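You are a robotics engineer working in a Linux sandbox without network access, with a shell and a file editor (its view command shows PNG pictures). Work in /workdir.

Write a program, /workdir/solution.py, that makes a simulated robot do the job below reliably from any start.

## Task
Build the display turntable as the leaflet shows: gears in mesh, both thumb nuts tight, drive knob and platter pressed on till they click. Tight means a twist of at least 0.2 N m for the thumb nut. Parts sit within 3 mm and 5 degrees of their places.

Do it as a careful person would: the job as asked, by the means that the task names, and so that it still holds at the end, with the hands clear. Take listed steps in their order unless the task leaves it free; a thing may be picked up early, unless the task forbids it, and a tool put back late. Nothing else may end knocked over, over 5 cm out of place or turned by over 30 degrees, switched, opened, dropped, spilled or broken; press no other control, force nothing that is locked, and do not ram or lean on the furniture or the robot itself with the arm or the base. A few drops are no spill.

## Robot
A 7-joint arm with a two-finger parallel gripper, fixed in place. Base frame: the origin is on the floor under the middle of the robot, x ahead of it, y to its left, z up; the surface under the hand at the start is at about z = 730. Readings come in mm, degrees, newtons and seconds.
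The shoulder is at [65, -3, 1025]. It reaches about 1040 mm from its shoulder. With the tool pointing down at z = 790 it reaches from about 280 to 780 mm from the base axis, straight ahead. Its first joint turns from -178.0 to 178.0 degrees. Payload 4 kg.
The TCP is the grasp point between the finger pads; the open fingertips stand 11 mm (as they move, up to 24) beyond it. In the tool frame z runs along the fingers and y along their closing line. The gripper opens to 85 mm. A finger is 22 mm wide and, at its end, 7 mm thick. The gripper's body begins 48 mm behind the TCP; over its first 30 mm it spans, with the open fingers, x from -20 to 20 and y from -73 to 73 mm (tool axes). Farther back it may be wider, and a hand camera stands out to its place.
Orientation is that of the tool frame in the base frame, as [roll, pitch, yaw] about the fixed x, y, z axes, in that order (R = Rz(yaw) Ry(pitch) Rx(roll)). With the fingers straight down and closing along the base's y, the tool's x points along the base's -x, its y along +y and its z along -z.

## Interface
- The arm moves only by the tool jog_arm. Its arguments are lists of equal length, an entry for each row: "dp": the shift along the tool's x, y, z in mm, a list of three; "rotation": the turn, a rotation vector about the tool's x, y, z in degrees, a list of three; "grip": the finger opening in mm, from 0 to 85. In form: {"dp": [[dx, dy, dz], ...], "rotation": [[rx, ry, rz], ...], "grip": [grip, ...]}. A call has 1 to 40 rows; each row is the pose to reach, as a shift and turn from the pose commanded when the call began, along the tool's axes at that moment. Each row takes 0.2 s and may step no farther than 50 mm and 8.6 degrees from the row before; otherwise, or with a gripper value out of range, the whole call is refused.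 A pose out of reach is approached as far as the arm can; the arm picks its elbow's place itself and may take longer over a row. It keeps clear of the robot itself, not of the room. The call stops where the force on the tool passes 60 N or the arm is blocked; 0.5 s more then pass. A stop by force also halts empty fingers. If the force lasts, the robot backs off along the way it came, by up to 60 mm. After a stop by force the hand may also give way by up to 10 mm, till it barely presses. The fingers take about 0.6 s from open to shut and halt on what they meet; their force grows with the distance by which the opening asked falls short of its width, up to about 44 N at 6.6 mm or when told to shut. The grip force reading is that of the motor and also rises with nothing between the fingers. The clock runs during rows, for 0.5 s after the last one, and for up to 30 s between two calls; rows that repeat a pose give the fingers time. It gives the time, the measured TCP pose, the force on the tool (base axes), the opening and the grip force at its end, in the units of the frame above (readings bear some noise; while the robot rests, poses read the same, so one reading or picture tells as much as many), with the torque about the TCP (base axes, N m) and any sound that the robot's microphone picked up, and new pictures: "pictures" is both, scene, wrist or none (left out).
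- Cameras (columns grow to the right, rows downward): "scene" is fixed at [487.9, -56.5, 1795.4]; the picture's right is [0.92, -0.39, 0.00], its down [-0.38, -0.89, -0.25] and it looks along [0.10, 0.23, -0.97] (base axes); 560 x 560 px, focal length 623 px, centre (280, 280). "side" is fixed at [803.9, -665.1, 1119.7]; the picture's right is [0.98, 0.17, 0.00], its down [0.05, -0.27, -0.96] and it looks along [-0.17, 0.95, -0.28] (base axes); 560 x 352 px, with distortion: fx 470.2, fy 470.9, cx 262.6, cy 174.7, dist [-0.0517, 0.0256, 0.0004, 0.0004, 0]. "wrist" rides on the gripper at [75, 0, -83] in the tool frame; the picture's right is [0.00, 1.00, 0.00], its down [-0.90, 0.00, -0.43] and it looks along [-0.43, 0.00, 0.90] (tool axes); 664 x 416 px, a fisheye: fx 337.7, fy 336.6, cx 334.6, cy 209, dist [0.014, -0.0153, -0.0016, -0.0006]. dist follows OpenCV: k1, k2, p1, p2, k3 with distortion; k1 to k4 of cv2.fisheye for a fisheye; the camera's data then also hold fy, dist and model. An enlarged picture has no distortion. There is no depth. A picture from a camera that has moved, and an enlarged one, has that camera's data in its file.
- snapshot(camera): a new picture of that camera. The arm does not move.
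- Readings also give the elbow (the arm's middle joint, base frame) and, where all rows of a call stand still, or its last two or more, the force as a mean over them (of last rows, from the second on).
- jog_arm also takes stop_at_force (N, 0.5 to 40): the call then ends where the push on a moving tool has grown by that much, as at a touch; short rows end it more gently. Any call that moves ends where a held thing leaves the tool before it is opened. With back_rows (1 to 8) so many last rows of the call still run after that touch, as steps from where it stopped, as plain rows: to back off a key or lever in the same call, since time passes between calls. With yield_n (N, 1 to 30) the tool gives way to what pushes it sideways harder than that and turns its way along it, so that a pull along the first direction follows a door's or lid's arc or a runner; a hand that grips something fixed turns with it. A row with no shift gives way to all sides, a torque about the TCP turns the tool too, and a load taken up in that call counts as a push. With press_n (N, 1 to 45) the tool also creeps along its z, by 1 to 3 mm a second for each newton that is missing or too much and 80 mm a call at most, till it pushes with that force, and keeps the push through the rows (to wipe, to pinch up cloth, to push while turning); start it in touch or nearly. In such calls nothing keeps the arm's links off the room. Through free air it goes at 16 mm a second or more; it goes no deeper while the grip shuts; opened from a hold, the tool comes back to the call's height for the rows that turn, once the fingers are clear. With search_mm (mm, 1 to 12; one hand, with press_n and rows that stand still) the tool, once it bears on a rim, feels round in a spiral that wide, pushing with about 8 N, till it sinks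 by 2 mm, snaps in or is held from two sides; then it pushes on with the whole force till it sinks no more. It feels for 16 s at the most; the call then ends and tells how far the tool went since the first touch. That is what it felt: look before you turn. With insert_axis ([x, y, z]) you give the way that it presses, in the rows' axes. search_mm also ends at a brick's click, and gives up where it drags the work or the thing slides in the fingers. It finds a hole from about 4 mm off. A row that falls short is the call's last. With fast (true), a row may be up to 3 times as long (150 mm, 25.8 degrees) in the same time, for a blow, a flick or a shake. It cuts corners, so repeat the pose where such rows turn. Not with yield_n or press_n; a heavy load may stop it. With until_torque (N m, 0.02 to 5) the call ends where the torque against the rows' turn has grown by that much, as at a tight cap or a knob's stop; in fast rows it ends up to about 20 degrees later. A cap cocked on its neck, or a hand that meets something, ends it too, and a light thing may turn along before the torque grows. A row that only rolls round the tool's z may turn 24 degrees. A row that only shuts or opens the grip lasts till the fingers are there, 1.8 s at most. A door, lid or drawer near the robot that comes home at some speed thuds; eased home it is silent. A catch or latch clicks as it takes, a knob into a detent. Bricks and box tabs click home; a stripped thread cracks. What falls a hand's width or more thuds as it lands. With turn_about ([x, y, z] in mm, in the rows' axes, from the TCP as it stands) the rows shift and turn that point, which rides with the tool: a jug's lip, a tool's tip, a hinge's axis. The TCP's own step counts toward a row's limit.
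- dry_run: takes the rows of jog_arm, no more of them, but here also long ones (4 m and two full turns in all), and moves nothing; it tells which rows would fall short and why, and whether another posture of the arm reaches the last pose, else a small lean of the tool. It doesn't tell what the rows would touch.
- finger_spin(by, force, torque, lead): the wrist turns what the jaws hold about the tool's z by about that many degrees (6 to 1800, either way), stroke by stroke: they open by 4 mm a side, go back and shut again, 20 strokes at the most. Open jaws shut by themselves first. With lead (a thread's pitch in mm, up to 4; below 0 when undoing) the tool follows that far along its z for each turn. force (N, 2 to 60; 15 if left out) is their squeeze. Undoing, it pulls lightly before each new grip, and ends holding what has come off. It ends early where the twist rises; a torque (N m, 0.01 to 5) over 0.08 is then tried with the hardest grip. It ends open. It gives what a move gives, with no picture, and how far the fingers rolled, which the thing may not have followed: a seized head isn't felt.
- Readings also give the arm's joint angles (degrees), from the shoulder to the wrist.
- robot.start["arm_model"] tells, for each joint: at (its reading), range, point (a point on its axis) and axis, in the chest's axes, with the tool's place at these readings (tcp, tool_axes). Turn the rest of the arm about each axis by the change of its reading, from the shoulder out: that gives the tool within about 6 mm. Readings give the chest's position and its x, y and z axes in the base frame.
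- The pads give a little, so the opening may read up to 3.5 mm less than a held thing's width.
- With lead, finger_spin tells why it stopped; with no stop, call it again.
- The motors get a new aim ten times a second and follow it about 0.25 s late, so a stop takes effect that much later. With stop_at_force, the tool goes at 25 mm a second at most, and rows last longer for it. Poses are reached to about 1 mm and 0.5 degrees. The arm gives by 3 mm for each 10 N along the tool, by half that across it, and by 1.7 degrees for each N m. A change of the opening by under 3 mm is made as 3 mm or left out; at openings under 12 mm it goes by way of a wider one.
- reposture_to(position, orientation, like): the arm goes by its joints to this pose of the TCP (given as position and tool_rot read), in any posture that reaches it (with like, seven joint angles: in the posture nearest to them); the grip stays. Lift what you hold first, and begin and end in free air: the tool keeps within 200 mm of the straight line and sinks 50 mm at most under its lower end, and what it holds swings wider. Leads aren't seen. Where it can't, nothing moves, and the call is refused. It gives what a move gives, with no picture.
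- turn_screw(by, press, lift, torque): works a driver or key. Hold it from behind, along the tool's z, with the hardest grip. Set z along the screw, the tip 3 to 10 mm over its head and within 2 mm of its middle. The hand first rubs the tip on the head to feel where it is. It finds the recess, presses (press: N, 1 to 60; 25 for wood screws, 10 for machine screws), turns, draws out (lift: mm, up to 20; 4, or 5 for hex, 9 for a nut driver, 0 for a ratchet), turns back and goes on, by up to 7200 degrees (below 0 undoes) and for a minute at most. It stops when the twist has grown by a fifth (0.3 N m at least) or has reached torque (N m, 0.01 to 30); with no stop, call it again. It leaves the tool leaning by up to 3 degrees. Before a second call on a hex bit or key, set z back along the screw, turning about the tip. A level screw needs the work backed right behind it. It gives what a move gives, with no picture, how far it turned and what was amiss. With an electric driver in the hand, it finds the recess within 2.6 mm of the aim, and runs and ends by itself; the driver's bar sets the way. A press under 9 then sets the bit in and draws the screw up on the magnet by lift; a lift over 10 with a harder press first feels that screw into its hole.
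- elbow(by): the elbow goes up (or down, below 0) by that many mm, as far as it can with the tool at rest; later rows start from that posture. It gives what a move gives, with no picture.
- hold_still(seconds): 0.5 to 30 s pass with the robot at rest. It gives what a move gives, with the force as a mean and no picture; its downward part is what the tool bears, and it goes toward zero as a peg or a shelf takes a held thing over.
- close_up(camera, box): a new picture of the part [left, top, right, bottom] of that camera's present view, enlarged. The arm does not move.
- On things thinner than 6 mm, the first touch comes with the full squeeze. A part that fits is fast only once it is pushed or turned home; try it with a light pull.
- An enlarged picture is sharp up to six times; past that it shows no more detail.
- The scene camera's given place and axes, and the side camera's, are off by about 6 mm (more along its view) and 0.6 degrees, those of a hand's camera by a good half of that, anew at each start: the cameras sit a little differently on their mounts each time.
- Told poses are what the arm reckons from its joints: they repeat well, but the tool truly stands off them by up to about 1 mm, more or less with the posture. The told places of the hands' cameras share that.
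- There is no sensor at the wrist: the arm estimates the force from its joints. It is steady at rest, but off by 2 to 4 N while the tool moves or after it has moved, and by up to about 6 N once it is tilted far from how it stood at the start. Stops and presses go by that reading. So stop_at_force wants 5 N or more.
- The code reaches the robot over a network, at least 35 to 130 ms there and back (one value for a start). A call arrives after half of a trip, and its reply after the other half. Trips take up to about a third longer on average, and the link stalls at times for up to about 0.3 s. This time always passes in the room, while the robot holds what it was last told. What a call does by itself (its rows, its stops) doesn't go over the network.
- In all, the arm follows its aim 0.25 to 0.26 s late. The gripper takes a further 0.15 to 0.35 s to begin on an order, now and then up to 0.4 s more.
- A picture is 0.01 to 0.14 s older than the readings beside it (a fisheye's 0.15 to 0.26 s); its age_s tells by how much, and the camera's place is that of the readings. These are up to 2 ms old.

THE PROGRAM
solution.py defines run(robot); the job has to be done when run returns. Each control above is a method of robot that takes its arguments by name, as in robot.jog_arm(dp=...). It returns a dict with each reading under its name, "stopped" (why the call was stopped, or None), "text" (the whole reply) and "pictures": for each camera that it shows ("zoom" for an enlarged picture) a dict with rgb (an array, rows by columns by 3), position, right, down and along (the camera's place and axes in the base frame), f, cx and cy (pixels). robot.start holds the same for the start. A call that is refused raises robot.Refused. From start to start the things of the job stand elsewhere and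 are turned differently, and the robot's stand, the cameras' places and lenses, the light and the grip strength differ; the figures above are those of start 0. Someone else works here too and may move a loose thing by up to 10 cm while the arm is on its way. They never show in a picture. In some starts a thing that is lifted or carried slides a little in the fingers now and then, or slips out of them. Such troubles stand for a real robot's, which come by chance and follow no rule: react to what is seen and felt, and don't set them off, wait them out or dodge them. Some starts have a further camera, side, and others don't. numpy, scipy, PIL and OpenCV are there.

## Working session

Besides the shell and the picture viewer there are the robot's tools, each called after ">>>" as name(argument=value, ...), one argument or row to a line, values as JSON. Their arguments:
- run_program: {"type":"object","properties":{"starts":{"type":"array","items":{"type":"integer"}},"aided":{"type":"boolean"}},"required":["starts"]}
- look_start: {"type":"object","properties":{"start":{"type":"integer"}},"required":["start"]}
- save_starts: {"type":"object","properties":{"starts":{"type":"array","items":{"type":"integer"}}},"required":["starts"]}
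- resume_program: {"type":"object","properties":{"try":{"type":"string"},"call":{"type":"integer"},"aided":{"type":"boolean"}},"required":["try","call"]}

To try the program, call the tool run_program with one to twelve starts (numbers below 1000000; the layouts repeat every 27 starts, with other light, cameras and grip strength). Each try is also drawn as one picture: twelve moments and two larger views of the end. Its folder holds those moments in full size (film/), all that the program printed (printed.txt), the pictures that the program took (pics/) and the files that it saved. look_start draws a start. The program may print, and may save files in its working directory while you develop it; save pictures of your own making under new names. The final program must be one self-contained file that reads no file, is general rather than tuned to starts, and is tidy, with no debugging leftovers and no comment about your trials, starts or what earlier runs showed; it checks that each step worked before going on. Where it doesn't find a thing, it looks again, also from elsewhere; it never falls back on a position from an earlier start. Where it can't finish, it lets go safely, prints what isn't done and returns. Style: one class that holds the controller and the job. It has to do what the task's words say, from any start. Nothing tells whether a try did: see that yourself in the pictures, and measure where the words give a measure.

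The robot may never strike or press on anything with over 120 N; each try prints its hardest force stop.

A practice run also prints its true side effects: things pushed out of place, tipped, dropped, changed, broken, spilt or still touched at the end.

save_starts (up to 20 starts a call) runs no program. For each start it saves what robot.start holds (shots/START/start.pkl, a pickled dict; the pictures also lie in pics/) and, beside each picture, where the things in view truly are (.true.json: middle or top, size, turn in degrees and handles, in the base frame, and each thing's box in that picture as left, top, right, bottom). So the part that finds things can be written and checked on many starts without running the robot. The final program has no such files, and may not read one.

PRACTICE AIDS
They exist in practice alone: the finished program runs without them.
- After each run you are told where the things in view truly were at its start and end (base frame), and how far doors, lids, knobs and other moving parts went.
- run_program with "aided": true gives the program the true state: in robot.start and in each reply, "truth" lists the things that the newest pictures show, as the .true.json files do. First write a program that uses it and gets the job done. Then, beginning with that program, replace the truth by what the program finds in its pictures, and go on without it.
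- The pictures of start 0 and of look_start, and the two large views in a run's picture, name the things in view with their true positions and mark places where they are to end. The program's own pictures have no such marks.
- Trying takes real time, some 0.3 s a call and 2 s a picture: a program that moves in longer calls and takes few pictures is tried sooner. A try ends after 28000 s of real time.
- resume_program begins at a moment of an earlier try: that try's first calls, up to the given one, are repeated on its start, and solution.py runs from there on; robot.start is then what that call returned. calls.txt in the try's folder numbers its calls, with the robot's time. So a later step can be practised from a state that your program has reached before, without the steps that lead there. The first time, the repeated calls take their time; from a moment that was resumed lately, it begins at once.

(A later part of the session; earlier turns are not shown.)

```bash
cd /workdir; ls; ls dev; wc -l dev/p*.py dev/devhook.py; cat dev/mk.sh
```

```text
__pycache__
dev
dev_bak1
dev_bak2
dev_bak3
dev_bak4
pics
runs
shots
solution.py
start0
common.py
devhook.py
e1.py
e2.py
e3.py
e4.py
e5.py
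e6.py
e7.py
e8.py
e9.py
ed.py
fitbase.py
fitbase2.py
fitparts.py
geo.py
inject.py
inject2.py
last_full.py
lib.py
mk.sh
mont.py
old_p4.py
old_p4b.py
p1_shapes.py
p2_vision.py
p3_find.py
p4_robot.py
pic.py
post.py
res.sh
resume.py
show.py
slides.py
t1.py
t10.py
t11.py
t2.py
t3.py
t4.py
t5.py
t6.py
t7.py
t8.py
t9.py
  293 dev/p1_shapes.py
  195 dev/p2_vision.py
  209 dev/p3_find.py
  919 dev/p4_robot.py
   14 dev/pic.py
    7 dev/post.py
   30 dev/devhook.py
 1667 total
#!/bin/bash
cd /workdir; cat dev/p1_shapes.py dev/p2_vision.py dev/p3_find.py dev/p4_robot.py dev/devhook.py "$@" > solution.py; python3 -m py_compile solution.py && python3 -m pyflakes solution.py 2>/dev/null | grep -v redefinition
```

```bash
cd /workdir; cat dev/p1_shapes.py; cat dev/p2_vision.py
```

```text
"""Builds the display turntable in the order of its leaflet.

Lengths are in mm, angles in degrees and poses are 4 x 4 matrices in the robot's base frame.
Things are found and measured by fitting their outlines to the edges in the pictures.
"""
import re
from functools import cache
from itertools import islice, product
from types import SimpleNamespace

import cv2
import numpy as np
from scipy.optimize import least_squares
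from scipy.spatial.transform import Rotation

# ---------------------------------------------------------------- geometry

UP = np.array([0.0, 0.0, 1.0])
inverse, norm = np.linalg.inv, np.linalg.norm


def frame(position=(0, 0, 0), rotation=(0, 0, 0)):
    """A pose from a position and a rotation vector."""
    pose = np.eye(4)
    pose[:3, :3] = Rotation.from_rotvec(rotation, degrees=True).as_matrix()
    pose[:3, 3] = position
    return pose


def upright(position, yaw=0.0):
    return frame(position, (0, 0, yaw))


def shifted(pose, by):
    return frame(by) @ pose


def carry(pose, points):
    return np.asarray(points, float) @ pose[:3, :3].T + pose[:3, 3]


def rotation_of(pose):
    return Rotation.from_matrix(pose[:3, :3]).as_rotvec(degrees=True)


def heading(vector):
    return float(np.degrees(np.arctan2(vector[1], vector[0])))


def level(azimuth):
    return np.array([np.cos(np.radians(azimuth)), np.sin(np.radians(azimuth)), 0.0])


def unit(vectors):
    return vectors / np.maximum(norm(vectors, axis=-1, keepdims=True), 1e-9)


def wrap(angle, period=360.0):
    return (angle + period / 2) % period - period / 2


def swing(start, end):
    """The shortest rotation vector that takes one direction to another."""
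    axis = np.cross(start, end)
    return unit(axis) * np.degrees(np.arctan2(norm(axis), np.dot(start, end)))


def tilt_of(pose):
    return float(norm(swing(UP, pose[:3, 2])))


def hand_pose(position, yaw, lean=(0, 0, 0)):
    """The tool pointing down with its camera towards yaw, then leant by a rotation vector."""
    return frame(position, lean) @ upright((0, 0, 0), yaw) @ frame(rotation=(180, 0, 0))


def yaw_and_lean(pose):
    lean = swing(-UP, pose[:3, 2])
    return heading((frame(rotation=-lean) @ pose)[:3, 0]), lean


def lean_towards(azimuth, tilt):
    return level(azimuth - 90) * tilt


def lean_to_stand(pose):
    """The lean of the hand towards its camera at which a part, so posed in the tool frame, stands upright."""
    return float(np.degrees(np.arctan2(pose[0, 2], -pose[2, 2])))


def circle(radius, count):
    angles = np.linspace(0, 2 * np.pi, count, endpoint=False)
    return radius * np.column_stack([np.cos(angles), np.sin(angles), np.zeros(count)])


def lowest(body, pose):
    return carry(pose, body.hull)[:, 2].min()


def middle_of(body, pose):
    return carry(pose, UP * body.height / 2)


def core_of(body, pose):
    """Points inside the body, so posed, that pictures from above show in its colour."""
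    return carry(pose, body.core if tilt_of(pose) < 45 else body.bulk)


def flipped(body, pose):
    return pose @ frame(UP * body.height, (180, 0, 0))


def distance_to(body, pose, points):
    """The distance of each point from the body's solids; below zero inside them."""
    local = carry(inverse(pose), points)
    excess = [np.column_stack([np.hypot(local[:, 0] - x, local[:, 1]) - radius,
                               np.maximum(z0 - local[:, 2], local[:, 2] - z1)])
              for x, radius, z0, z1 in body.drums]
    excess += [np.maximum(np.subtract(low, local), local - high) for low, high in body.blocks]
    return np.min([norm(np.maximum(e, 0), axis=1) + np.minimum(e.max(axis=1), 0) for e in excess], axis=0)


def hidden_by(body, pose, points, eye):
    """Tells for each point whether the body stands between it and the eye."""
    to_body = inverse(pose)
    start = carry(to_body, points)
    ray = carry(to_body, eye) - start
    ray[np.abs(ray) < 1e-9] = 1e-9
    hidden = np.zeros(len(start), bool)
    for x, radius, z0, z1 in body.drums:
        ends = np.clip(np.sort((np.array([z0 + 0.05, z1 - 0.05]) - start[:, 2:]) / ray[:, 2:]), 0, 1)
        offset, flat = start[:, :2] - (x, 0), ray[:, :2]
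        nearest = np.clip(-(offset * flat).sum(1) / (flat * flat).sum(1), ends[:, 0], ends[:, 1])
        hidden |= (ends[:, 1] > ends[:, 0]) & (norm(offset + flat * nearest[:, None], axis=1) < radius - 0.12)
    for low, high in body.blocks:
        ends = np.sort(np.stack([(np.add(low, 0.05) - start) / ray, (np.add(high, -0.05) - start) / ray]), axis=0)
        hidden |= np.maximum(ends[0].max(1), 0) < np.minimum(ends[1].min(1), 1)
    return hidden


# ---------------------------------------------------------------- the kit

POSTS = (-103.0, 103.0)
PINS = {'white gear': 29.0, 'yellow gear': -21.5, 'red gear': -57.0}
PLATE_TOP, WASHER_TOP, PIN_TOP, BAR_FOOT, BAR_TOP, POST_TOP, SHAFT_TOP = 12.0, 14.0, 30.0, 35.0, 44.0, 57.0, 58.0
THREAD_PITCH = 1.25

# Each step: the part, its x on the base, and the heights of its foot where it meets what it goes onto,
# where it comes to rest by itself, and in the finished turntable.
STEPS = [SimpleNamespace(kind=kind, x=x, mouth=mouth, rest=rest, seat=seat) for kind, x, mouth, rest, seat in (
    *((kind, x, PIN_TOP, WASHER_TOP, WASHER_TOP) for kind, x in PINS.items()),
    *(('spacer', x, POST_TOP, PLATE_TOP, PLATE_TOP) for x in POSTS),
    ('bridge bar', 0.0, SHAFT_TOP, BAR_FOOT, BAR_FOOT),
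    *(('thumb nut', x, POST_TOP, 51.5, BAR_TOP) for x in POSTS),
    ('drive knob', PINS['red gear'], SHAFT_TOP, 47.4, 46.2),
    ('platter', PINS['white gear'], SHAFT_TOP, 47.4, 46.2),
    ('model mount', PINS['white gear'], 68.2, 52.2, 52.2))]
PUSH_FITS = ('drive knob', 'platter')


def shape(drums=(), blocks=(), rings=(), walls=(), lines=(), teeth=0, **more):
    """A thing in its own frame, standing on z = 0 with everything round centred on the x axis.

    Solids: drums (x, radius, z0, z1) and blocks (low corner, high corner).
    Edges: rings (x, radius, z), walls (x, radius, z0, z1) and lines (start, end, weight).
    """
    return SimpleNamespace(drums=list(drums), blocks=list(blocks), rings=list(rings),
                           walls=list(walls), lines=list(lines), teeth=teeth, **more)


def outline(half_x, half_y, z, weight):
    corners = [(-half_x, -half_y, z), (half_x, -half_y, z), (half_x, half_y, z), (-half_x, half_y, z)]
    return [(corners[i - 1], corners[i], weight) for i in range(4)]


def part(radius, height, grips, colour, face, topples=(), **edges):
    """A loose part.

    grips: each a width and two heights between which the fingers can hold it; it is built in by the first.
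    face: the radius and height of a ring inside it that pictures show in its colour.
    topples: the tilts at which it comes to rest when it has fallen over.
    """
    body = shape(radius=radius, height=height, grips=grips, width=grips[0][0], colour=colour, topples=topples, **edges)
    body.rights_from = 0.6 * np.degrees(np.arctan2(radius, min(height / 2, 13)))
    body.core = circle(face[0], 24) + UP * face[1]
    body.bulk = np.vstack([circle(0.6 * r, 12) + UP * np.mean(ends) for _, r, *ends in body.drums]
                          + [np.linspace(low, high, 14)[1:-1] for low, high in body.blocks])
    body.hull = np.vstack([circle(r, 16) + UP * z for _, r, *ends in body.drums for z in ends]
                          + [np.linspace((low[0], y, z), (high[0], y, z), 15) for low, high in body.blocks
                             for y, z in product((low[1], high[1]), (low[2], high[2]))])
    return body


def gear(teeth, shaft, colour, topples):
    root, tip = 1.25 * teeth - 3.125, 1.25 * teeth + 2.5
    drums = [(0, tip, 0, 6), (0, root, 6, 8), (0, 9, 8, 20)]
    rings = [(0, root, 0), (0, 3.2, 0), (0, root, 8), (0, 9, 20)]
    walls = [(0, 9, 8, 20)]
    if shaft:
        drums += [(0, 6, 20, 31.2), (0, 4.5, 31.2, 42.8)]
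        rings += [(0, 6, 31.2), (0, 4.5, 42.8), (0, 3.3, 44)]
        walls += [(0, 6, 20, 31.2), (0, 4.5, 31.2, 42.8)]
    else:
        rings += [(0, 3.2, 20)]
    return part(tip, 44 if shaft else 20, [(18, 8, 20), (2 * tip, 0, 7)], colour, (root - 1.5, 6), topples,
                drums=drums, rings=rings, walls=walls, teeth=teeth)


SHAPES = {
    'bridge bar': part(119, 9, [(32, 0, 9)], 'wood', (10, 7), (90,), blocks=[((-118, -16, 0), (118, 16, 9))],
                       lines=outline(118, 16, 9, 0.5),
                       rings=[(x, 4.35, 9) for x in POSTS] + [(-57, 6.35, 9), (29, 6.35, 9)]),
    'platter': part(55, 22, [(24, 6.5, 20)], 'dark', (39, 4), drums=[(0, 55, 0, 6), (0, 12, 6, 20.5)],
                    rings=[(0, r, 6) for r in (55, 48.75, 47.25, 30.75, 29.25)] + [(0, 10.6, 22)]),
    'white gear': gear(24, True, 'white', (127,)),
    'yellow gear': gear(16, False, 'yellow', (134,)),
    'red gear': gear(12, True, 'red', (109,)),
    'drive knob': part(18, 20, [(36, 1.5, 17)], 'blue', (13, 16), (90, 180), drums=[(0, 18, 0, 17), (0, 15, 17, 20)],
                       rings=[(0, 15, 20), (0, 18, 17), (0, 18, 0)], walls=[(0, 18, 0, 17)]),
    'model mount': part(16, 66, [(32, 2.5, 19), (8, 28, 56)], 'metal', (11, 19), (90, 103),
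                        drums=[(0, 16, 0, 19), (0, 8, 19, 24), (0, 4, 24, 58), (0, 6, 58, 63)],
                        rings=[(0, 16, 19), (0, 16, 0), (0, 6, 63), (0, 3, 66)],
                        walls=[(0, 16, 0, 19), (0, 4, 26, 56)]),
    'thumb nut': part(13, 13, [(26, 1, 13)], 'metal', (9, 10), (90, 180), drums=[(0, 8, 0, 4), (0, 13, 4, 13)],
                      rings=[(0, 13, 13), (0, 4.35, 13), (0, 13, 4), (0, 8, 0), (0, 5.1, 0)],
                      walls=[(0, 13, 4, 13), (0, 8, 0, 4)]),
    'spacer': part(9, 23, [(18, 2, 23)], 'dark', (6.7, 19), (90,), drums=[(0, 9, 0, 23)],
                   rings=[(0, r, z) for r in (9, 4.35) for z in (0, 23)], walls=[(0, 9, 0, 23)]),
}


def assembly(steps):
    """The base with the parts of these steps on it, as one shape."""
    whole = shape([(x, 3, WASHER_TOP, PIN_TOP - 1) for x in PINS.values()]
                  + [(x, 4, PLATE_TOP, POST_TOP - 1) for x in POSTS],
                  blocks=[((-125, -45, 0), (125, 45, 10.9))], lines=outline(124.6, 44.4, 11.1, 0.1),
                  rings=[(x, r, z) for x in PINS.values() for r, z in ((7, WASHER_TOP), (2, PIN_TOP))]
                  + [(x, 3, POST_TOP) for x in POSTS],
                  walls=[(x, 4, PLATE_TOP, POST_TOP - 4) for x in POSTS], radius=133, height=POST_TOP,
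                  colour='plate', core=np.array([(x, y, 10) for x in range(-120, 121, 20) for y in (-38, 38)]))
    for step in steps:
        body, at = SHAPES[step.kind], np.array([step.x, 0, step.seat])
        whole.drums += [(x + step.x, r, z0 + step.seat, z1 + step.seat) for x, r, z0, z1 in body.drums]
        whole.walls += [(x + step.x, r, z0 + step.seat, z1 + step.seat) for x, r, z0, z1 in body.walls]
        whole.rings += [(x + step.x, r, z + step.seat) for x, r, z in body.rings]
        whole.blocks += [(at + low, at + high) for low, high in body.blocks]
        whole.lines += [(at + start, at + end, weight) for start, end, weight in body.lines]
        whole.height = max(whole.height, step.seat + body.height)
    return whole


# The mat's frame is at its middle, with y towards the wall. ROOM is the wall and the exhibits beside the mat.
MAT_HALF, MAT_THICKNESS, BENCH_TOP = np.array([337.0, 237.0]), 2.0, 730.0
ROOM = shape(blocks=[((-2000, 243, -50), (2000, 500, 2000)), ((-1200, 55, -50), (-432, 243, 170))])

# The leaflet's frame is at the middle of its foot. Its solids, sheet and stand, lean back from there.
LEAFLET_LEAN = 27.0
LEAFLET_SOLIDS = shape(blocks=[((-210, 0.2, 0), (210, 3, 297)), ((-180, 3, -200), (180, 300, 297))])
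LEAFLET_EDGES = shape(lines=[((-210, 0, 0), (210, 0, 0), 1)] + [((x, 0, 0), (x, 135, 265), 1) for x in (-210, 210)])

# ---------------------------------------------------------------- the hand

CAMERA_POSE = frame((75, 0, -83), (0, -25.5, 0)) @ upright((0, 0, 0), 90)


def finger_reach(opening):
    """How far the fingertips stand beyond the TCP; the fingers swing forward as they shut."""
    return np.sqrt(57.15 ** 2 - (opening / 2 - 5.44) ** 2) - 32.7


def hand_shape(opening):
    """The gripper as it hides things from its own camera, in the tool frame."""
    gap, tip = opening / 2, finger_reach(opening)
    blocks = [((-22, -45, -140), (22, 45, -55))]
    for low, high in (((-12, gap - 0.8, tip - 39), (12, gap + 14, tip + 1.5)),
                      ((-20, gap - 3, -60), (20, gap + 32, tip - 39))):
        blocks += [(low, high), ((low[0], -high[1], low[2]), (high[0], -low[1], high[2]))]
    return shape(blocks=blocks)


def hand_balls(opening):
    """The hand and wrist as balls (x, y, z, radius) in the tool frame."""
    gap, tip = opening / 2, finger_reach(opening)
    side = [(x, gap + r, tip - back, r) for back, r in ((4, 4), (12, 5), (21, 6.5), (31, 7))
            for x in (r - 11, 0, 11 - r)]
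    side += [(x, y, z, 13) for x in (-7, 7)
             for y, z in ((gap + 17, tip - 48), (gap / 2 + 38, tip / 2 - 60), (50 + gap / 4, -78))]
    side += [(0, 22, -76, 24), (52, 28, -148, 23)]
    middle = [(-44, 0, -97, 27), (81, 0, -95, 26), (50, 0, -115, 14)]
    middle += [(0, 0, z, 42) for z in (-115, -145, -175, -205)] + [(0, 0, z, 52) for z in (-250, -310)]
    return np.array(side + [(x, -y, z, r) for x, y, z, r in side] + middle)


# ---------------------------------------------------------------- pictures


def make_view(picture, correction):
    """A picture with its camera; the correction is the error of the camera's told pose."""
    told = np.eye(4)
    told[:3, :3] = Rotation.from_matrix(
        np.column_stack([picture['right'], picture['down'], picture['along']])).as_matrix()
    told[:3, 3] = picture['position']
    return SimpleNamespace(
        told=told, pose=told @ correction, rgb=picture['rgb'],
        smooth=cv2.GaussianBlur(picture['rgb'].astype(np.float32), (0, 0), 0.9),
        focal=np.array([picture['f'], picture.get('fy', picture['f'])]),
        centre=np.array([picture['cx'], picture['cy']]),
        model=picture.get('model'), dist=picture.get('dist'), screens=[])


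def project(view, points):
    """Pixel positions of points; what is behind the camera falls far outside the picture."""
    local = carry(inverse(view.pose), points)
    flat, depth = local[..., :2], local[..., 2:]
    if view.model == 'fisheye':
        radius = np.maximum(norm(flat, axis=-1, keepdims=True), 1e-9)
        angle = np.arctan2(radius, depth)
        flat = flat / radius * angle * np.polyval([*view.dist[::-1], 1], np.minimum(angle, 1.4) ** 2)
    else:
        flat = flat / np.maximum(depth, 1e-3)
        if view.dist is not None:
            square = np.minimum((flat ** 2).sum(-1, keepdims=True), 1.5)
            flat = flat * (1 + view.dist[0] * square + view.dist[1] * square ** 2)
    return np.clip(flat * view.focal + view.centre - 0.5, -3e4, 3e4)


def sample(image, pixels):
    """Values of the image at pixel positions, given as an array of rows by columns by two."""
    return cv2.remap(image, pixels.astype(np.float32), None, cv2.INTER_LINEAR, borderMode=cv2.BORDER_REPLICATE)


def in_sight(view, points, margin=4):
    """Tells for each point whether it is in the picture and behind none of the view's screens."""
    pixels = project(view, points)
    seen = ((pixels > margin) & (pixels < np.array(view.rgb.shape[1::-1]) - margin)).all(axis=-1)
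    for body, pose in view.screens:
        seen[seen] = ~hidden_by(body, pose, points[seen], view.pose[:3, 3])
    return seen


def pixels_per_mm(view, point):
    return view.focal[0] / norm(point - view.pose[:3, 3])


def edges_from(body, eye):
    """Points, tangents and weights along the edges that the body shows to an eye, all in its own frame."""
    pieces = []
    for x, radius, z in body.rings:
        spokes = circle(1, int(np.clip(radius * 5, 20, 56)))
        toward = unit(eye - (x, 0, z))
        if abs(toward[2]) < 0.2:
            spokes = spokes[spokes @ toward > 0.3]
        pieces.append((spokes * radius + (x, 0, z), np.cross(UP, spokes), 1.0))
    lines = list(body.lines)
    for x, radius, z0, z1 in body.walls:
        toward = eye - (x, 0, 0)
        spread = np.degrees(np.arccos(min(1.0, radius / max(norm(toward[:2]), 1e-6))))
        if spread > 45:
            for side in (-1, 1):
                foot = level(heading(toward) + side * spread) * radius + (x, 0, 0)
                lines.append((foot + UP * z0, foot + UP * z1, 1.0))
    for start, end, weight in lines:
        run = np.subtract(end, start)
        count = int(np.clip(norm(run) / 1.5, 5, 24))
        along = (np.arange(count)[:, None] + 1) / (count + 1)
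        pieces.append((start + along * run, np.tile(unit(run), (count, 1)), weight))
    points, tangents = (np.vstack([piece[i] for piece in pieces]) for i in (0, 1))
    weights = np.concatenate([np.full(len(piece[0]), piece[2]) for piece in pieces])
    shown = ~hidden_by(body, np.eye(4), points, eye)
    return points[shown], tangents[shown], weights[shown]


def edge_points(view, body, pose):
    """Points along the body's edges that the view should show.

    Gives for each: its place in the body's frame and in the world, its weight, its pixel, the
    direction across the edge in the picture and in the world, and the pixels per mm that way.
    """
    local, tangent, weight = edges_from(body, carry(inverse(pose), view.pose[:3, 3]))
    world = carry(pose, local)
    keep = in_sight(view, world)
    local, world, tangent = local[keep], world[keep], tangent[keep] @ pose[:3, :3].T
    across = unit(np.cross(world - view.pose[:3, 3], tangent))
    pixel = project(view, world)
    normal = unit(project(view, world + 0.1 * tangent) - pixel)[:, ::-1] * (1, -1)
    scale = ((project(view, world + 0.1 * across) - pixel) * normal).sum(1) / 0.1
    return SimpleNamespace(local=local, world=world, weight=weight[keep], pixel=pixel, across=across,
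                           normal=normal * np.sign(scale)[:, None], scale=np.maximum(np.abs(scale), 1e-3))


def match_edges(view, edges, reach):
    """Looks across each edge point for the picture's edge; adds its offset in mm and its strength to the points."""
    width = max(2.0, reach * float(np.median(edges.scale)))
    steps = np.arange(-np.ceil(width) - 1, np.ceil(width) + 1.01, 0.5)
    line = edges.pixel[:, None] + edges.normal[:, None] * steps[:, None]
    sideways = edges.normal[:, None, ::-1] * (1, -1)
    colours = sum(sample(view.smooth, line + k * sideways) for k in (-1.5, 0, 1.5)) / 3
    slope = norm(colours[:, 2:] - colours[:, :-2], axis=2)
    steps = steps[2:-2]
    left, middle, right = slope[:, :-2], slope[:, 1:-1], slope[:, 2:]
    merit = np.where((middle >= left) & (middle >= right), np.sqrt(middle) * np.exp(-0.8 * (steps / width) ** 2), 0)
    best = np.arange(len(merit)), merit.argmax(axis=1)
    curve = np.minimum(left[best] - 2 * middle[best] + right[best], -1e-6)
    offset = steps[best[1]] + np.clip(0.25 * (left[best] - right[best]) / curve, -0.5, 0.5)
    edges.offset, edges.strength = offset / edges.scale, np.where(merit[best] > 0, middle[best], 0)


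def edge_map(image, blur):
    """The colour structure tensor (xx, xy, yy) of an image."""
    soft = cv2.GaussianBlur(image, (0, 0), blur)
    dx, dy = (cv2.Sobel(soft, cv2.CV_32F, *order) * (blur / 8) for order in ((1, 0), (0, 1)))
    return np.dstack([(dx * dx).sum(2), (dx * dy).sum(2), (dy * dy).sum(2)])


def edge_merit(tensor, nx, ny):
    """Between 0 and 1: how clearly there is an edge across the direction (nx, ny)."""
    across = tensor[..., 0] * nx * nx + 2 * tensor[..., 1] * nx * ny + tensor[..., 2] * ny * ny
    along = tensor[..., 0] + tensor[..., 2] - across
    clear = np.maximum(np.sqrt(np.maximum(across, 0)) - 1.5 * np.sqrt(np.maximum(along, 0)), 0)
    return clear / (clear + 4)


def snap(view, body, poses, span, directions=((1, 0, 0), (0, 1, 0)), step=0.7):
    """The poses, each shifted by up to span along two directions to where its edges show best; the best first."""
    blur = round(max(1.0, 0.6 * step * pixels_per_mm(view, poses[0][:3, 3])), 1)
    maps = vars(view).setdefault('edge_maps', {})
    if blur not in maps:
        maps[blur] = edge_map(view.rgb.astype(np.float32), blur)
    ticks = np.arange(-round(span / step), round(span / step) + 1) * step
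    grid = np.stack(np.meshgrid(ticks, ticks), axis=-1).reshape(-1, 2)
    directions = np.asarray(directions, float)
    rated = []
    for pose in poses:
        edges = edge_points(view, body, pose)
        if len(edges.local) >= 12:
            pixels = project(view, edges.world[None] + (grid @ directions)[:, None])
            merit = (edge_merit(sample(maps[blur], pixels), *edges.normal.T) - 0.2) @ edges.weight
            rated.append((merit.max(), shifted(pose, grid[merit.argmax()] @ directions)))
    return [pose for _, pose in sorted(rated, key=lambda each: -each[0])] or poses


def fit(view, body, pose, slack, reaches=(1.5, 1.0, 0.6, 0.5), more_views=()):
    """Moves the pose till the body's edges lie on those of the picture, or of all the pictures.

    slack: how far the pose may be off along and about its own x, y, z axes (0 holds it fixed).
    Gives the pose, its support (the least share of edge points that meet an edge in a view) and those points.
    """
    slack, views = np.asarray(slack, float), (view, *more_views)
    first, change = pose, np.zeros(6)
    for reach in (*reaches, None):
        shown = [edge_points(each, body, pose) for each in views]
        if min(len(each.local) for each in shown) < 20:
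            return SimpleNamespace(pose=pose, support=0.0, count=0)
        for each, edges in zip(views, shown):
            match_edges(each, edges, reach or reaches[-1])
        edges = SimpleNamespace(**{key: np.concatenate([vars(each)[key] for each in shown]) for key in vars(shown[0])})
        weight = edges.weight * np.clip((edges.strength - 1.5) / 4, 0, 1)
        if reach is None:
            break
        across = edges.across @ pose[:3, :3]
        effect = np.hstack([across, np.radians(np.cross(edges.local, across))]) * slack
        softness = np.maximum(reach / 4, 0.35 / edges.scale)
        step = np.zeros(6)
        for _ in range(6):
            trust = weight / (1 + ((edges.offset - effect @ step) / softness) ** 2) / (2 * softness) ** 2
            step = np.linalg.solve(effect.T @ (effect * trust[:, None]) + np.eye(6),
                                   effect.T @ (trust * edges.offset) - change)
        change += step
        pose = first @ frame((change * slack)[:3], (change * slack)[3:])
    support = min(np.average((np.abs(each.offset) < np.maximum(0.25 * len(views), 0.9 / each.scale))
                             & (each.strength > 2.5), weights=each.weight) for each in shown)
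    return SimpleNamespace(pose=pose, support=float(support), count=len(weight), local=edges.local, weight=weight,
                           across=edges.across, found=edges.world + edges.across * edges.offset[:, None])


def tooth_phase(view, body, pose):
    """The heading of one of the gear's teeth and how clearly the teeth show."""
    spokes = circle(1, 16 * body.teeth)
    points = carry(pose, spokes * (1.25 * body.teeth + 0.3) + UP * 7)
    seen = in_sight(view, points) & ~hidden_by(body, pose, points, view.pose[:3, 3])
    if seen.sum() < 48:
        return 0.0, 0.0
    tint = sample(view.smooth, project(view, points[seen])[None])[0, :, 0]
    wave = (tint - tint.mean()) @ (spokes[seen] @ (1, 1j, 0)) ** body.teeth
    phase = heading(pose[:3, 0]) + np.degrees(np.angle(wave)) / body.teeth
    return phase, float(abs(wave) / seen.sum() / (tint.std() + 1))
```

```bash
cd /workdir; cat dev/p3_find.py; cat dev/devhook.py; cat dev/inject2.py
```

```text
def level_grid(pose, half, pitch):
    """Points spaced by pitch, as rows by columns, that reach half (x, y) each way in the pose's plane."""
    x, y = np.meshgrid(*(np.arange(-round(side / pitch), round(side / pitch) + 1) * pitch for side in half))
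    return carry(pose, np.dstack([x, y, np.zeros_like(x)]))


def colour_is(name, rgb):
    """Tells for each pixel whether it may be of that colour, whatever the light."""
    red, green, blue = channels = np.moveaxis(np.asarray(rgb, float) + 5, -1, 0)
    most, least = channels.max(axis=0), channels.min(axis=0)
    greenish = green > 1.15 * red
    return {'mat': (green > 1.22 * red) & (green < 1.38 * blue) & (blue < 1.2 * green),
            'white': (least > 70) & (most < 1.38 * least) & ~greenish,
            'yellow': (red < 1.6 * green) & ((green > 1.3 * blue) | (green > 245)) & ~greenish,
            'red': red > 1.35 * green,
            'blue': (blue > 1.25 * red) & (blue > 1.15 * green),
            'dark': (most < 185) & (most < 1.45 * least) & ~greenish,
            'plate': (most < 200) & (most < 1.5 * least) & (green < 1.22 * red),
            'wood': (red > 1.2 * blue) & (red < 1.6 * green),
            'metal': (red > 0.75 * most) & (red < 1.7 * green)}[name]


def find_mat(view, height):
    """The pose of the cutting mat, or None if too little of it shows."""
    points = level_grid(upright((400, 0, height)), (1000, 1200), 3.0)
    green = colour_is('mat', sample(view.smooth, project(view, points))) & in_sight(view, points)
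    green = cv2.morphologyEx(green.astype(np.uint8), cv2.MORPH_OPEN, np.ones((5, 5), np.uint8))
    _, labels, stats, _ = cv2.connectedComponentsWithStats(green)
    patches = points[(green > 0) & (stats[labels, cv2.CC_STAT_AREA] > 600)]
    if not len(patches):
        return None
    middle, size, yaw = cv2.minAreaRect(patches[:, :2].astype(np.float32))
    if np.abs(np.sort(size)[::-1] - 2 * MAT_HALF).max() > 25:
        return None
    yaw += 90 * (size[0] < size[1])
    return upright((*middle, height), heading(middle) - 90 + wrap(yaw - heading(middle) + 90, 180))


def find_leaflet(view, guess, span):
    """The leaflet's fit within span of the guess."""
    poses = [guess @ upright((0, 0, 0), yaw) for yaw in np.linspace(-1, 1, 9) * span / 12]
    pose = snap(view, LEAFLET_EDGES, poses, span, guess[:3, :2].T, step=span / 30)[0]
    return fit(view, LEAFLET_EDGES, pose, (5, 5, 0, 0, 0, 1), (5, 4, 3))


def fit_base(view, body, guess, span, yaws):
    """The base's fit within span of the guess, turned by any of the yaws; the camera's height may be off."""
    poses = [guess @ upright((0, 0, z), yaw) for z in range(-18, 19, 6) for yaw in yaws]
    pose = snap(view, body, poses, span, step=1.0)[0]
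    return fit(view, body, pose, (5, 5, 10, 0.3, 0.3, 1), (3, 2, 1.5, 1, 0.6, 0.5))


def attitudes_of(body, fallen):
    """The ways the body stands, and lies if it may have fallen over, with its middle over the origin."""
    yaws = np.arange(0, 360, 2.5 if body.lines else 10)
    poses = [upright((0, 0, 0), yaw) @ frame(rotation=(tilt, 0, 0))
             for tilt in ({0, 40, 90, *body.topples} if fallen and body.topples else (0,))
             for yaw in (yaws if body.lines or tilt % 180 else (0,))]
    return [shifted(pose, -middle_of(body, pose) * (1, 1, 0) - UP * lowest(body, pose)) for pose in poses]


def spot(view, body, ground, half, fallen=False):
    """The poses on the ground, within half (x, y) of its origin, where the body's edges and colour show best.

    Gives pairs of merit and pose, the best first.
    """
    pitch, storey = 2.5 if body.lines else 1.0, 2 if fallen else 1
    rim = int(max(body.radius, body.height) / pitch) + 2
    points = level_grid(ground, np.add(half, rim * pitch), pitch)
    blur = 0.5 * pitch * pixels_per_mm(view, ground[:3, 3])
    image = cv2.GaussianBlur(view.rgb.astype(np.float32), (0, 0), max(blur, 0.5))
    places = points[rim:-rim, rim:-rim]
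    rows, columns = places.shape[:2]

    @cache
    def layer(z):
        """The picture laid on the plane at that height: its edges in eight directions, then the body's colour."""
        flat = sample(image, project(view, points + UP * z))
        tensor = edge_map(flat, 1.0)
        return ([edge_merit(tensor, *level(22.5 * k)[:2].astype(np.float32)) for k in range(8)]
                + [colour_is(body.colour, flat).astype(np.float32)])

    def mean_over(marks, maps):
        cells = np.rint(marks / (pitch, pitch, storey)).astype(int) + (rim, rim, 0)
        picks = np.unique(cells // (2, 2, 1), axis=0, return_index=True)[1]
        return sum(layer(storey * z)[k][y:y + rows, x:x + columns]
                   for (x, y, z), k in zip(cells[picks], maps[picks])) / len(picks)

    attitudes, merits = attitudes_of(body, fallen), []
    for attitude in attitudes:
        marks, tangents, _ = edges_from(body, carry(inverse(attitude), UP * 1e4))
        tangents, core = tangents @ attitude[:3, :3].T, core_of(body, attitude)
        across = np.rint(np.angle(tangents @ (1j, -1, 0), deg=True) / 22.5).astype(int) % 8
        merits.append(mean_over(carry(attitude, marks), across)
                      + 0.3 * mean_over(core, np.full(len(core), 8)) - 0.3)
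    best, which = np.max(merits, axis=0), np.argmax(merits, axis=0)
    peaks = (best == cv2.dilate(best, np.ones((15, 15), np.uint8))) & (best > 0.05)
    return [(best[peaks][i], upright(places[peaks][i], heading(ground[:3, 0])) @ attitudes[which[peaks][i]])
            for i in np.argsort(-best[peaks])]


def colour_share(view, body, pose):
    """The share of the body's core that the view shows in its colour."""
    points = core_of(body, pose)
    return (colour_is(body.colour, sample(view.smooth, project(view, points)[None])[0]) & in_sight(view, points)).mean()


def likeness(view, body, seen):
    """Between 0 and 1: how well the fitted part is borne out by its colour, its edges and its teeth."""
    if colour_share(view, body, seen.pose) < 0.4:
        return 0.0
    if body.teeth and tilt_of(seen.pose) < 45:
        return min(1.0, 0.5 * seen.support + tooth_phase(view, body, seen.pose)[1])
    return seen.support ** 2 if body.lines else seen.support


def best_fit(view, body, poses, span, directions=((1, 0, 0), (0, 1, 0))):
    """The best fit near any of the poses; it tilts or lifts a standing part only if that fits clearly better."""
    turn = 1 if body.lines else 0
    yaws = np.linspace(-1, 1, 5) * span / 8 if body.lines else (0,)
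    free, fits = ((3, 3, 3, 4, 4, turn), (3, 2, 1.5, 1, 0.6, 0.5)), []
    for pose in poses:
        turned = [pose @ upright((0, 0, 0), yaw) for yaw in yaws]
        pose = snap(view, body, turned, span, directions, max(0.5, span / 24))[0]
        fits.append(fit(view, body, pose, *(((3, 3, 0.4, 0, 0, turn),) if tilt_of(pose) < 12 else free)))
    best = max(fits, key=lambda seen: (seen.support - 0.4) * seen.count)
    freer = fit(view, body, best.pose, *free)
    return freer if freer.support > best.support + 0.04 else best


def cap(half_angle, count):
    """Rotation vectors that tip the vertical to directions spread evenly within half_angle of it."""
    tilts = np.degrees(np.arccos(1 - np.arange(count) / count * (1 - np.cos(np.radians(half_angle)))))
    return [level(137.5 * k) * tilt for k, tilt in enumerate(tilts)]


def fit_tumbled(views, body, guess, span):
    """The best fit, in the last two views, of a part that lies anyhow within span of where the guess shows."""
    view, small = views[-1], body.radius < 50
    sight, across = unit(view.pose[:3, 3] - middle_of(body, guess)), view.pose[:3, :2].T

    def variants(pose, spread, count, lifts):
        middle = middle_of(body, pose)
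        return [frame(middle + sight * lift, pose[:3, :3] @ turn) @ shifted(pose, -middle)
                for turn in cap(spread if small else spread / 5, count) for lift in lifts]

    def fitted(pose):
        for other in views[-2:-1]:
            pose = snap(other, body, variants(pose, 0, 1, range(-40, 41, 2)), 1, step=1.0)[0]
        return fit(view, body, pose, (5, 5, 5, 5, 5, 1 if body.lines else 0), (2, 1.5, 1, 0.6), views[-2:-1])

    def merit(seen):
        return (likeness(view, body, seen) + seen.support - 0.8) * seen.count

    level_pose = upright(middle_of(body, guess) - UP * body.height / 2, heading(guess[:3, 0]))
    fits, unlike = [], []
    for pose in (guess, level_pose):
        fits += map(fitted, snap(view, body, variants(pose, 0, 1, range(-30, 31, 6)), span, across, span / 20)[:6])
    for pose in snap(view, body, variants(level_pose, 180, 140, (-18, 0, 18)), span, across, span / 8):
        if len(unlike) < 8 and all(pose[:3, 2] @ other[:3, 2] < (0.85 if small else 0.99) for other in unlike):
            unlike.append(pose)
            fits.append(fitted(snap(view, body, variants(pose, 18, 14, (-10, 0, 10)), 4.5, across, 1.1)[0]))
    for rank in (0, 1, 2, 0):
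        pose = sorted(fits, key=merit)[-1 - rank].pose
        fits += map(fitted, snap(view, body, variants(pose, 14, 10, range(-24, 25, 6)), 2, across, 0.7)[:2])
    return max(fits, key=merit)


def beyond_mat(mat, point):
    """How far the point lies beyond the mat's edges along its x and y; below zero within them."""
    return np.abs(carry(inverse(mat), point)[:2]) - MAT_HALF


def resting_poses(body, pose, mat):
    """The ways a part can rest about there: as it is, on the mat, beside it, or tipped over its edge."""
    if tilt_of(pose) > 25 or pose[2, 3] > mat[2, 3] + 6:
        return [pose]
    flat = upright((*pose[:2, 3], mat[2, 3]), heading(pose[:3, 0]))
    beyond = beyond_mat(mat, flat[:3, 3])
    if beyond.max() < -12:
        return [flat]
    outward = mat[:3, beyond.argmax()] * np.sign(mat[:3, beyond.argmax()] @ (flat - mat)[:3, 3])
    tilts = np.degrees(np.arctan(MAT_THICKNESS / body.radius / np.array([1.0, 1.35, 1.8])))
    return [flat, shifted(flat, -UP * MAT_THICKNESS)] + [
        frame(flat[:3, 3] - UP * 0.5, np.cross(UP, outward) * tilt) @ upright((0, 0, 0), heading(pose[:3, 0]))
        for tilt in tilts]


def solve_camera(sightings, base):
    """The camera correction and the level base pose that explain all sightings, and the error left."""
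    def misses(unknown):
        correction = frame(unknown[:3], unknown[3:6])
        pose = shifted(base @ upright((0, 0, 0), unknown[9]), unknown[6:9])
        errors = []
        for view, seen in sightings:
            moved = view.told @ correction @ inverse(view.pose)
            miss = ((carry(pose, seen.local) - carry(moved, seen.found)) * seen.across).sum(1)
            errors.append(miss * np.sqrt(seen.weight))
        return errors

    prior = 0.3 / np.array([4, 4, 8, 0.4, 0.4, 0.4])
    unknown = np.zeros(10)
    for softness in (5.0, 0.3):
        unknown = least_squares(lambda u: np.concatenate(misses(u) + [u[:6] * prior]), unknown,
                                loss='soft_l1', f_scale=softness).x
    error = max(np.median(np.abs(miss[seen.weight > 0.5])) for miss, (_, seen) in zip(misses(unknown), sightings))
    return frame(unknown[:3], unknown[3:6]), shifted(base @ upright((0, 0, 0), unknown[9]), unknown[6:9]), error




_LOG = open('log.txt', 'w', buffering=1)
def _fmt(x):
    if isinstance(x, SimpleNamespace) and hasattr(x, 'support'):
        return f'<{_fmt(x.pose)} sup {x.support:.2f} n {x.count}>'
    if isinstance(x, np.ndarray) and x.shape == (4, 4):
        z = x[:3, 2] * np.sign(x[2, 2])
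        return f'({x[0,3]:.2f} {x[1,3]:.2f} {x[2,3]:.2f} | yaw {heading(x[:3,0]):.2f} tip {np.degrees(z[0]):.2f} {np.degrees(z[1]):.2f})'
    if isinstance(x, (float, np.floating)): return f'{x:.2f}'
    if isinstance(x, np.ndarray): return str(np.round(x.astype(float), 2 if np.abs(x).max() < 30 else 0).tolist())
    return str(x)
_STD = ('clock','position','tool_rot','force','torque','opening','grasp_force','joint angles','elbow','chest position','chest axes','mean force',"joints allow a turn about the tool's z of",'stops so far','strokes')
class _Spy:
    def __init__(s, robot):
        s._r = robot; s.start = robot.start; s.Refused = robot.Refused; s.n = 0; s.truth = robot.start.get('truth')
    def __getattr__(s, name):
        def call(**kw):
            r = getattr(s._r, name)(**kw); s.n += 1; s.last = r.get('pictures')
            if r.get('truth'): s.truth = r['truth']
            if 'position' in r:
                extra = [l[:70] for l in r['text'].split('\n') if l.split(':')[0] not in _STD]
                opt = {k: (len(v) if k == 'dp' else v[-1] if k == 'grip' else v) for k, v in kw.items() if k != 'rotation'}
                print(f"  #{s.n} {name} {' '.join(f'{k}={_fmt(v)}' for k, v in opt.items())} -> {r['position']} F{r['force']} Tz{r['torque'][2]} w{r['opening']} q{np.round(r['joint angles']).astype(int).tolist()} t{r['clock']}", extra or '', file=_LOG)
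            return r
        return call
def _note(self, *a): print(f'[{self.robot.n}]', *[_fmt(x) for x in a], file=_LOG)
TurntableBuilder.note = _note
def run(robot):
    TurntableBuilder(_Spy(robot)).build()

_set_on = TurntableBuilder.set_on
_dropped = []
DROP = range(6, 11)
def _index(step): return [s is step for s in STEPS].index(True)
def set_on(self, step):
    i = _index(step)
    rng = np.random.default_rng(int(abs(self.robot.start['joint angles'][1]) * 10) % 1000 * 20 + i)
    if i in DROP and i not in _dropped:
        _dropped.append(i)
        yaw = self.plan_insertion(step)
        start, goal = self.aloft(self.aim), self.aloft(self.stand_off(step, yaw))
        poses = self.path(self.aim, [start], 15) + self.route(start, goal, self.held.width) + [goal] * 2
        k = int(rng.integers(1, len(poses)))
        poses = (poses + [goal] * 3)[:k + 3]
        if len(poses) > 30:
            self.jog(poses[:-20]); poses = poses[-20:]
        rows = [inverse(self.aim) @ pose for pose in poses]
        self.read(self.robot.jog_arm(dp=[r[:3, 3].tolist() for r in rows], rotation=[rotation_of(r).tolist() for r in rows],
                                     grip=[0.0] * (len(rows) - 3) + [self.held.width + 16] * 3))
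        self.aim = self.tool.copy() if self.reply['stopped'] else poses[-1]
        self.note('dropped', step.kind, self.tool @ self.held.pose, k)
        self.set_grip(self.held.width + 16)
        self.robot.snapshot(camera='wrist'); self.truth_note(step.kind)
        self.set_grip(0)
    _set_on(self, step)
TurntableBuilder.set_on = set_on
def truth_note(self, kind, near=None):
    for t in self.robot.truth or []:
        if t['name'] == kind and (near is None or norm(np.array(t['centre'][:2]) - near[:2]) < 60):
            self.note('   truth', kind, t['centre'], 'tilt', t.get('tilt'), 'on base', np.round(carry(inverse(self.base), t['centre'])))
TurntableBuilder.truth_note = truth_note
_approach = TurntableBuilder.approach
def approach(self, thing, plan):
    result = _approach(self, thing, plan)
    self.truth_note(thing.kind, thing.pose[:3, 3])
    return result
TurntableBuilder.approach = approach
_carry_out = TurntableBuilder.carry_out
def carry_out(self, step):
    try:
        _carry_out(self, step)
    except LookupError as trouble:
        print('HELPED', trouble); self.note('TROUBLE HELPED', trouble)
        self.stand_aside(-40); self.robot.snapshot(camera='scene'); self.truth_note(step.kind)
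        body = SHAPES[step.kind]
        known = [middle_of(body, t.pose) for t in self.loose] + [self.place_of(s, s.seat + SHAPES[s.kind].height / 2) for s in self.fitted]
        c = np.array(max((t['centre'] for t in self.robot.truth if t['name'] == step.kind), key=lambda c: min(norm(k - c) for k in known)))
        views, pose = [], upright(c - UP * body.height / 2)
        for turn in (0, 60, -60):
            if self.go_and_face(c, 190, self.bearing(c) + turn):
                pose, like = self.glance(body, views, shifted(pose, c - middle_of(body, pose)))
        self.loose.append(SimpleNamespace(kind=step.kind, pose=pose))
        _carry_out(self, step)
TurntableBuilder.carry_out = carry_out
```

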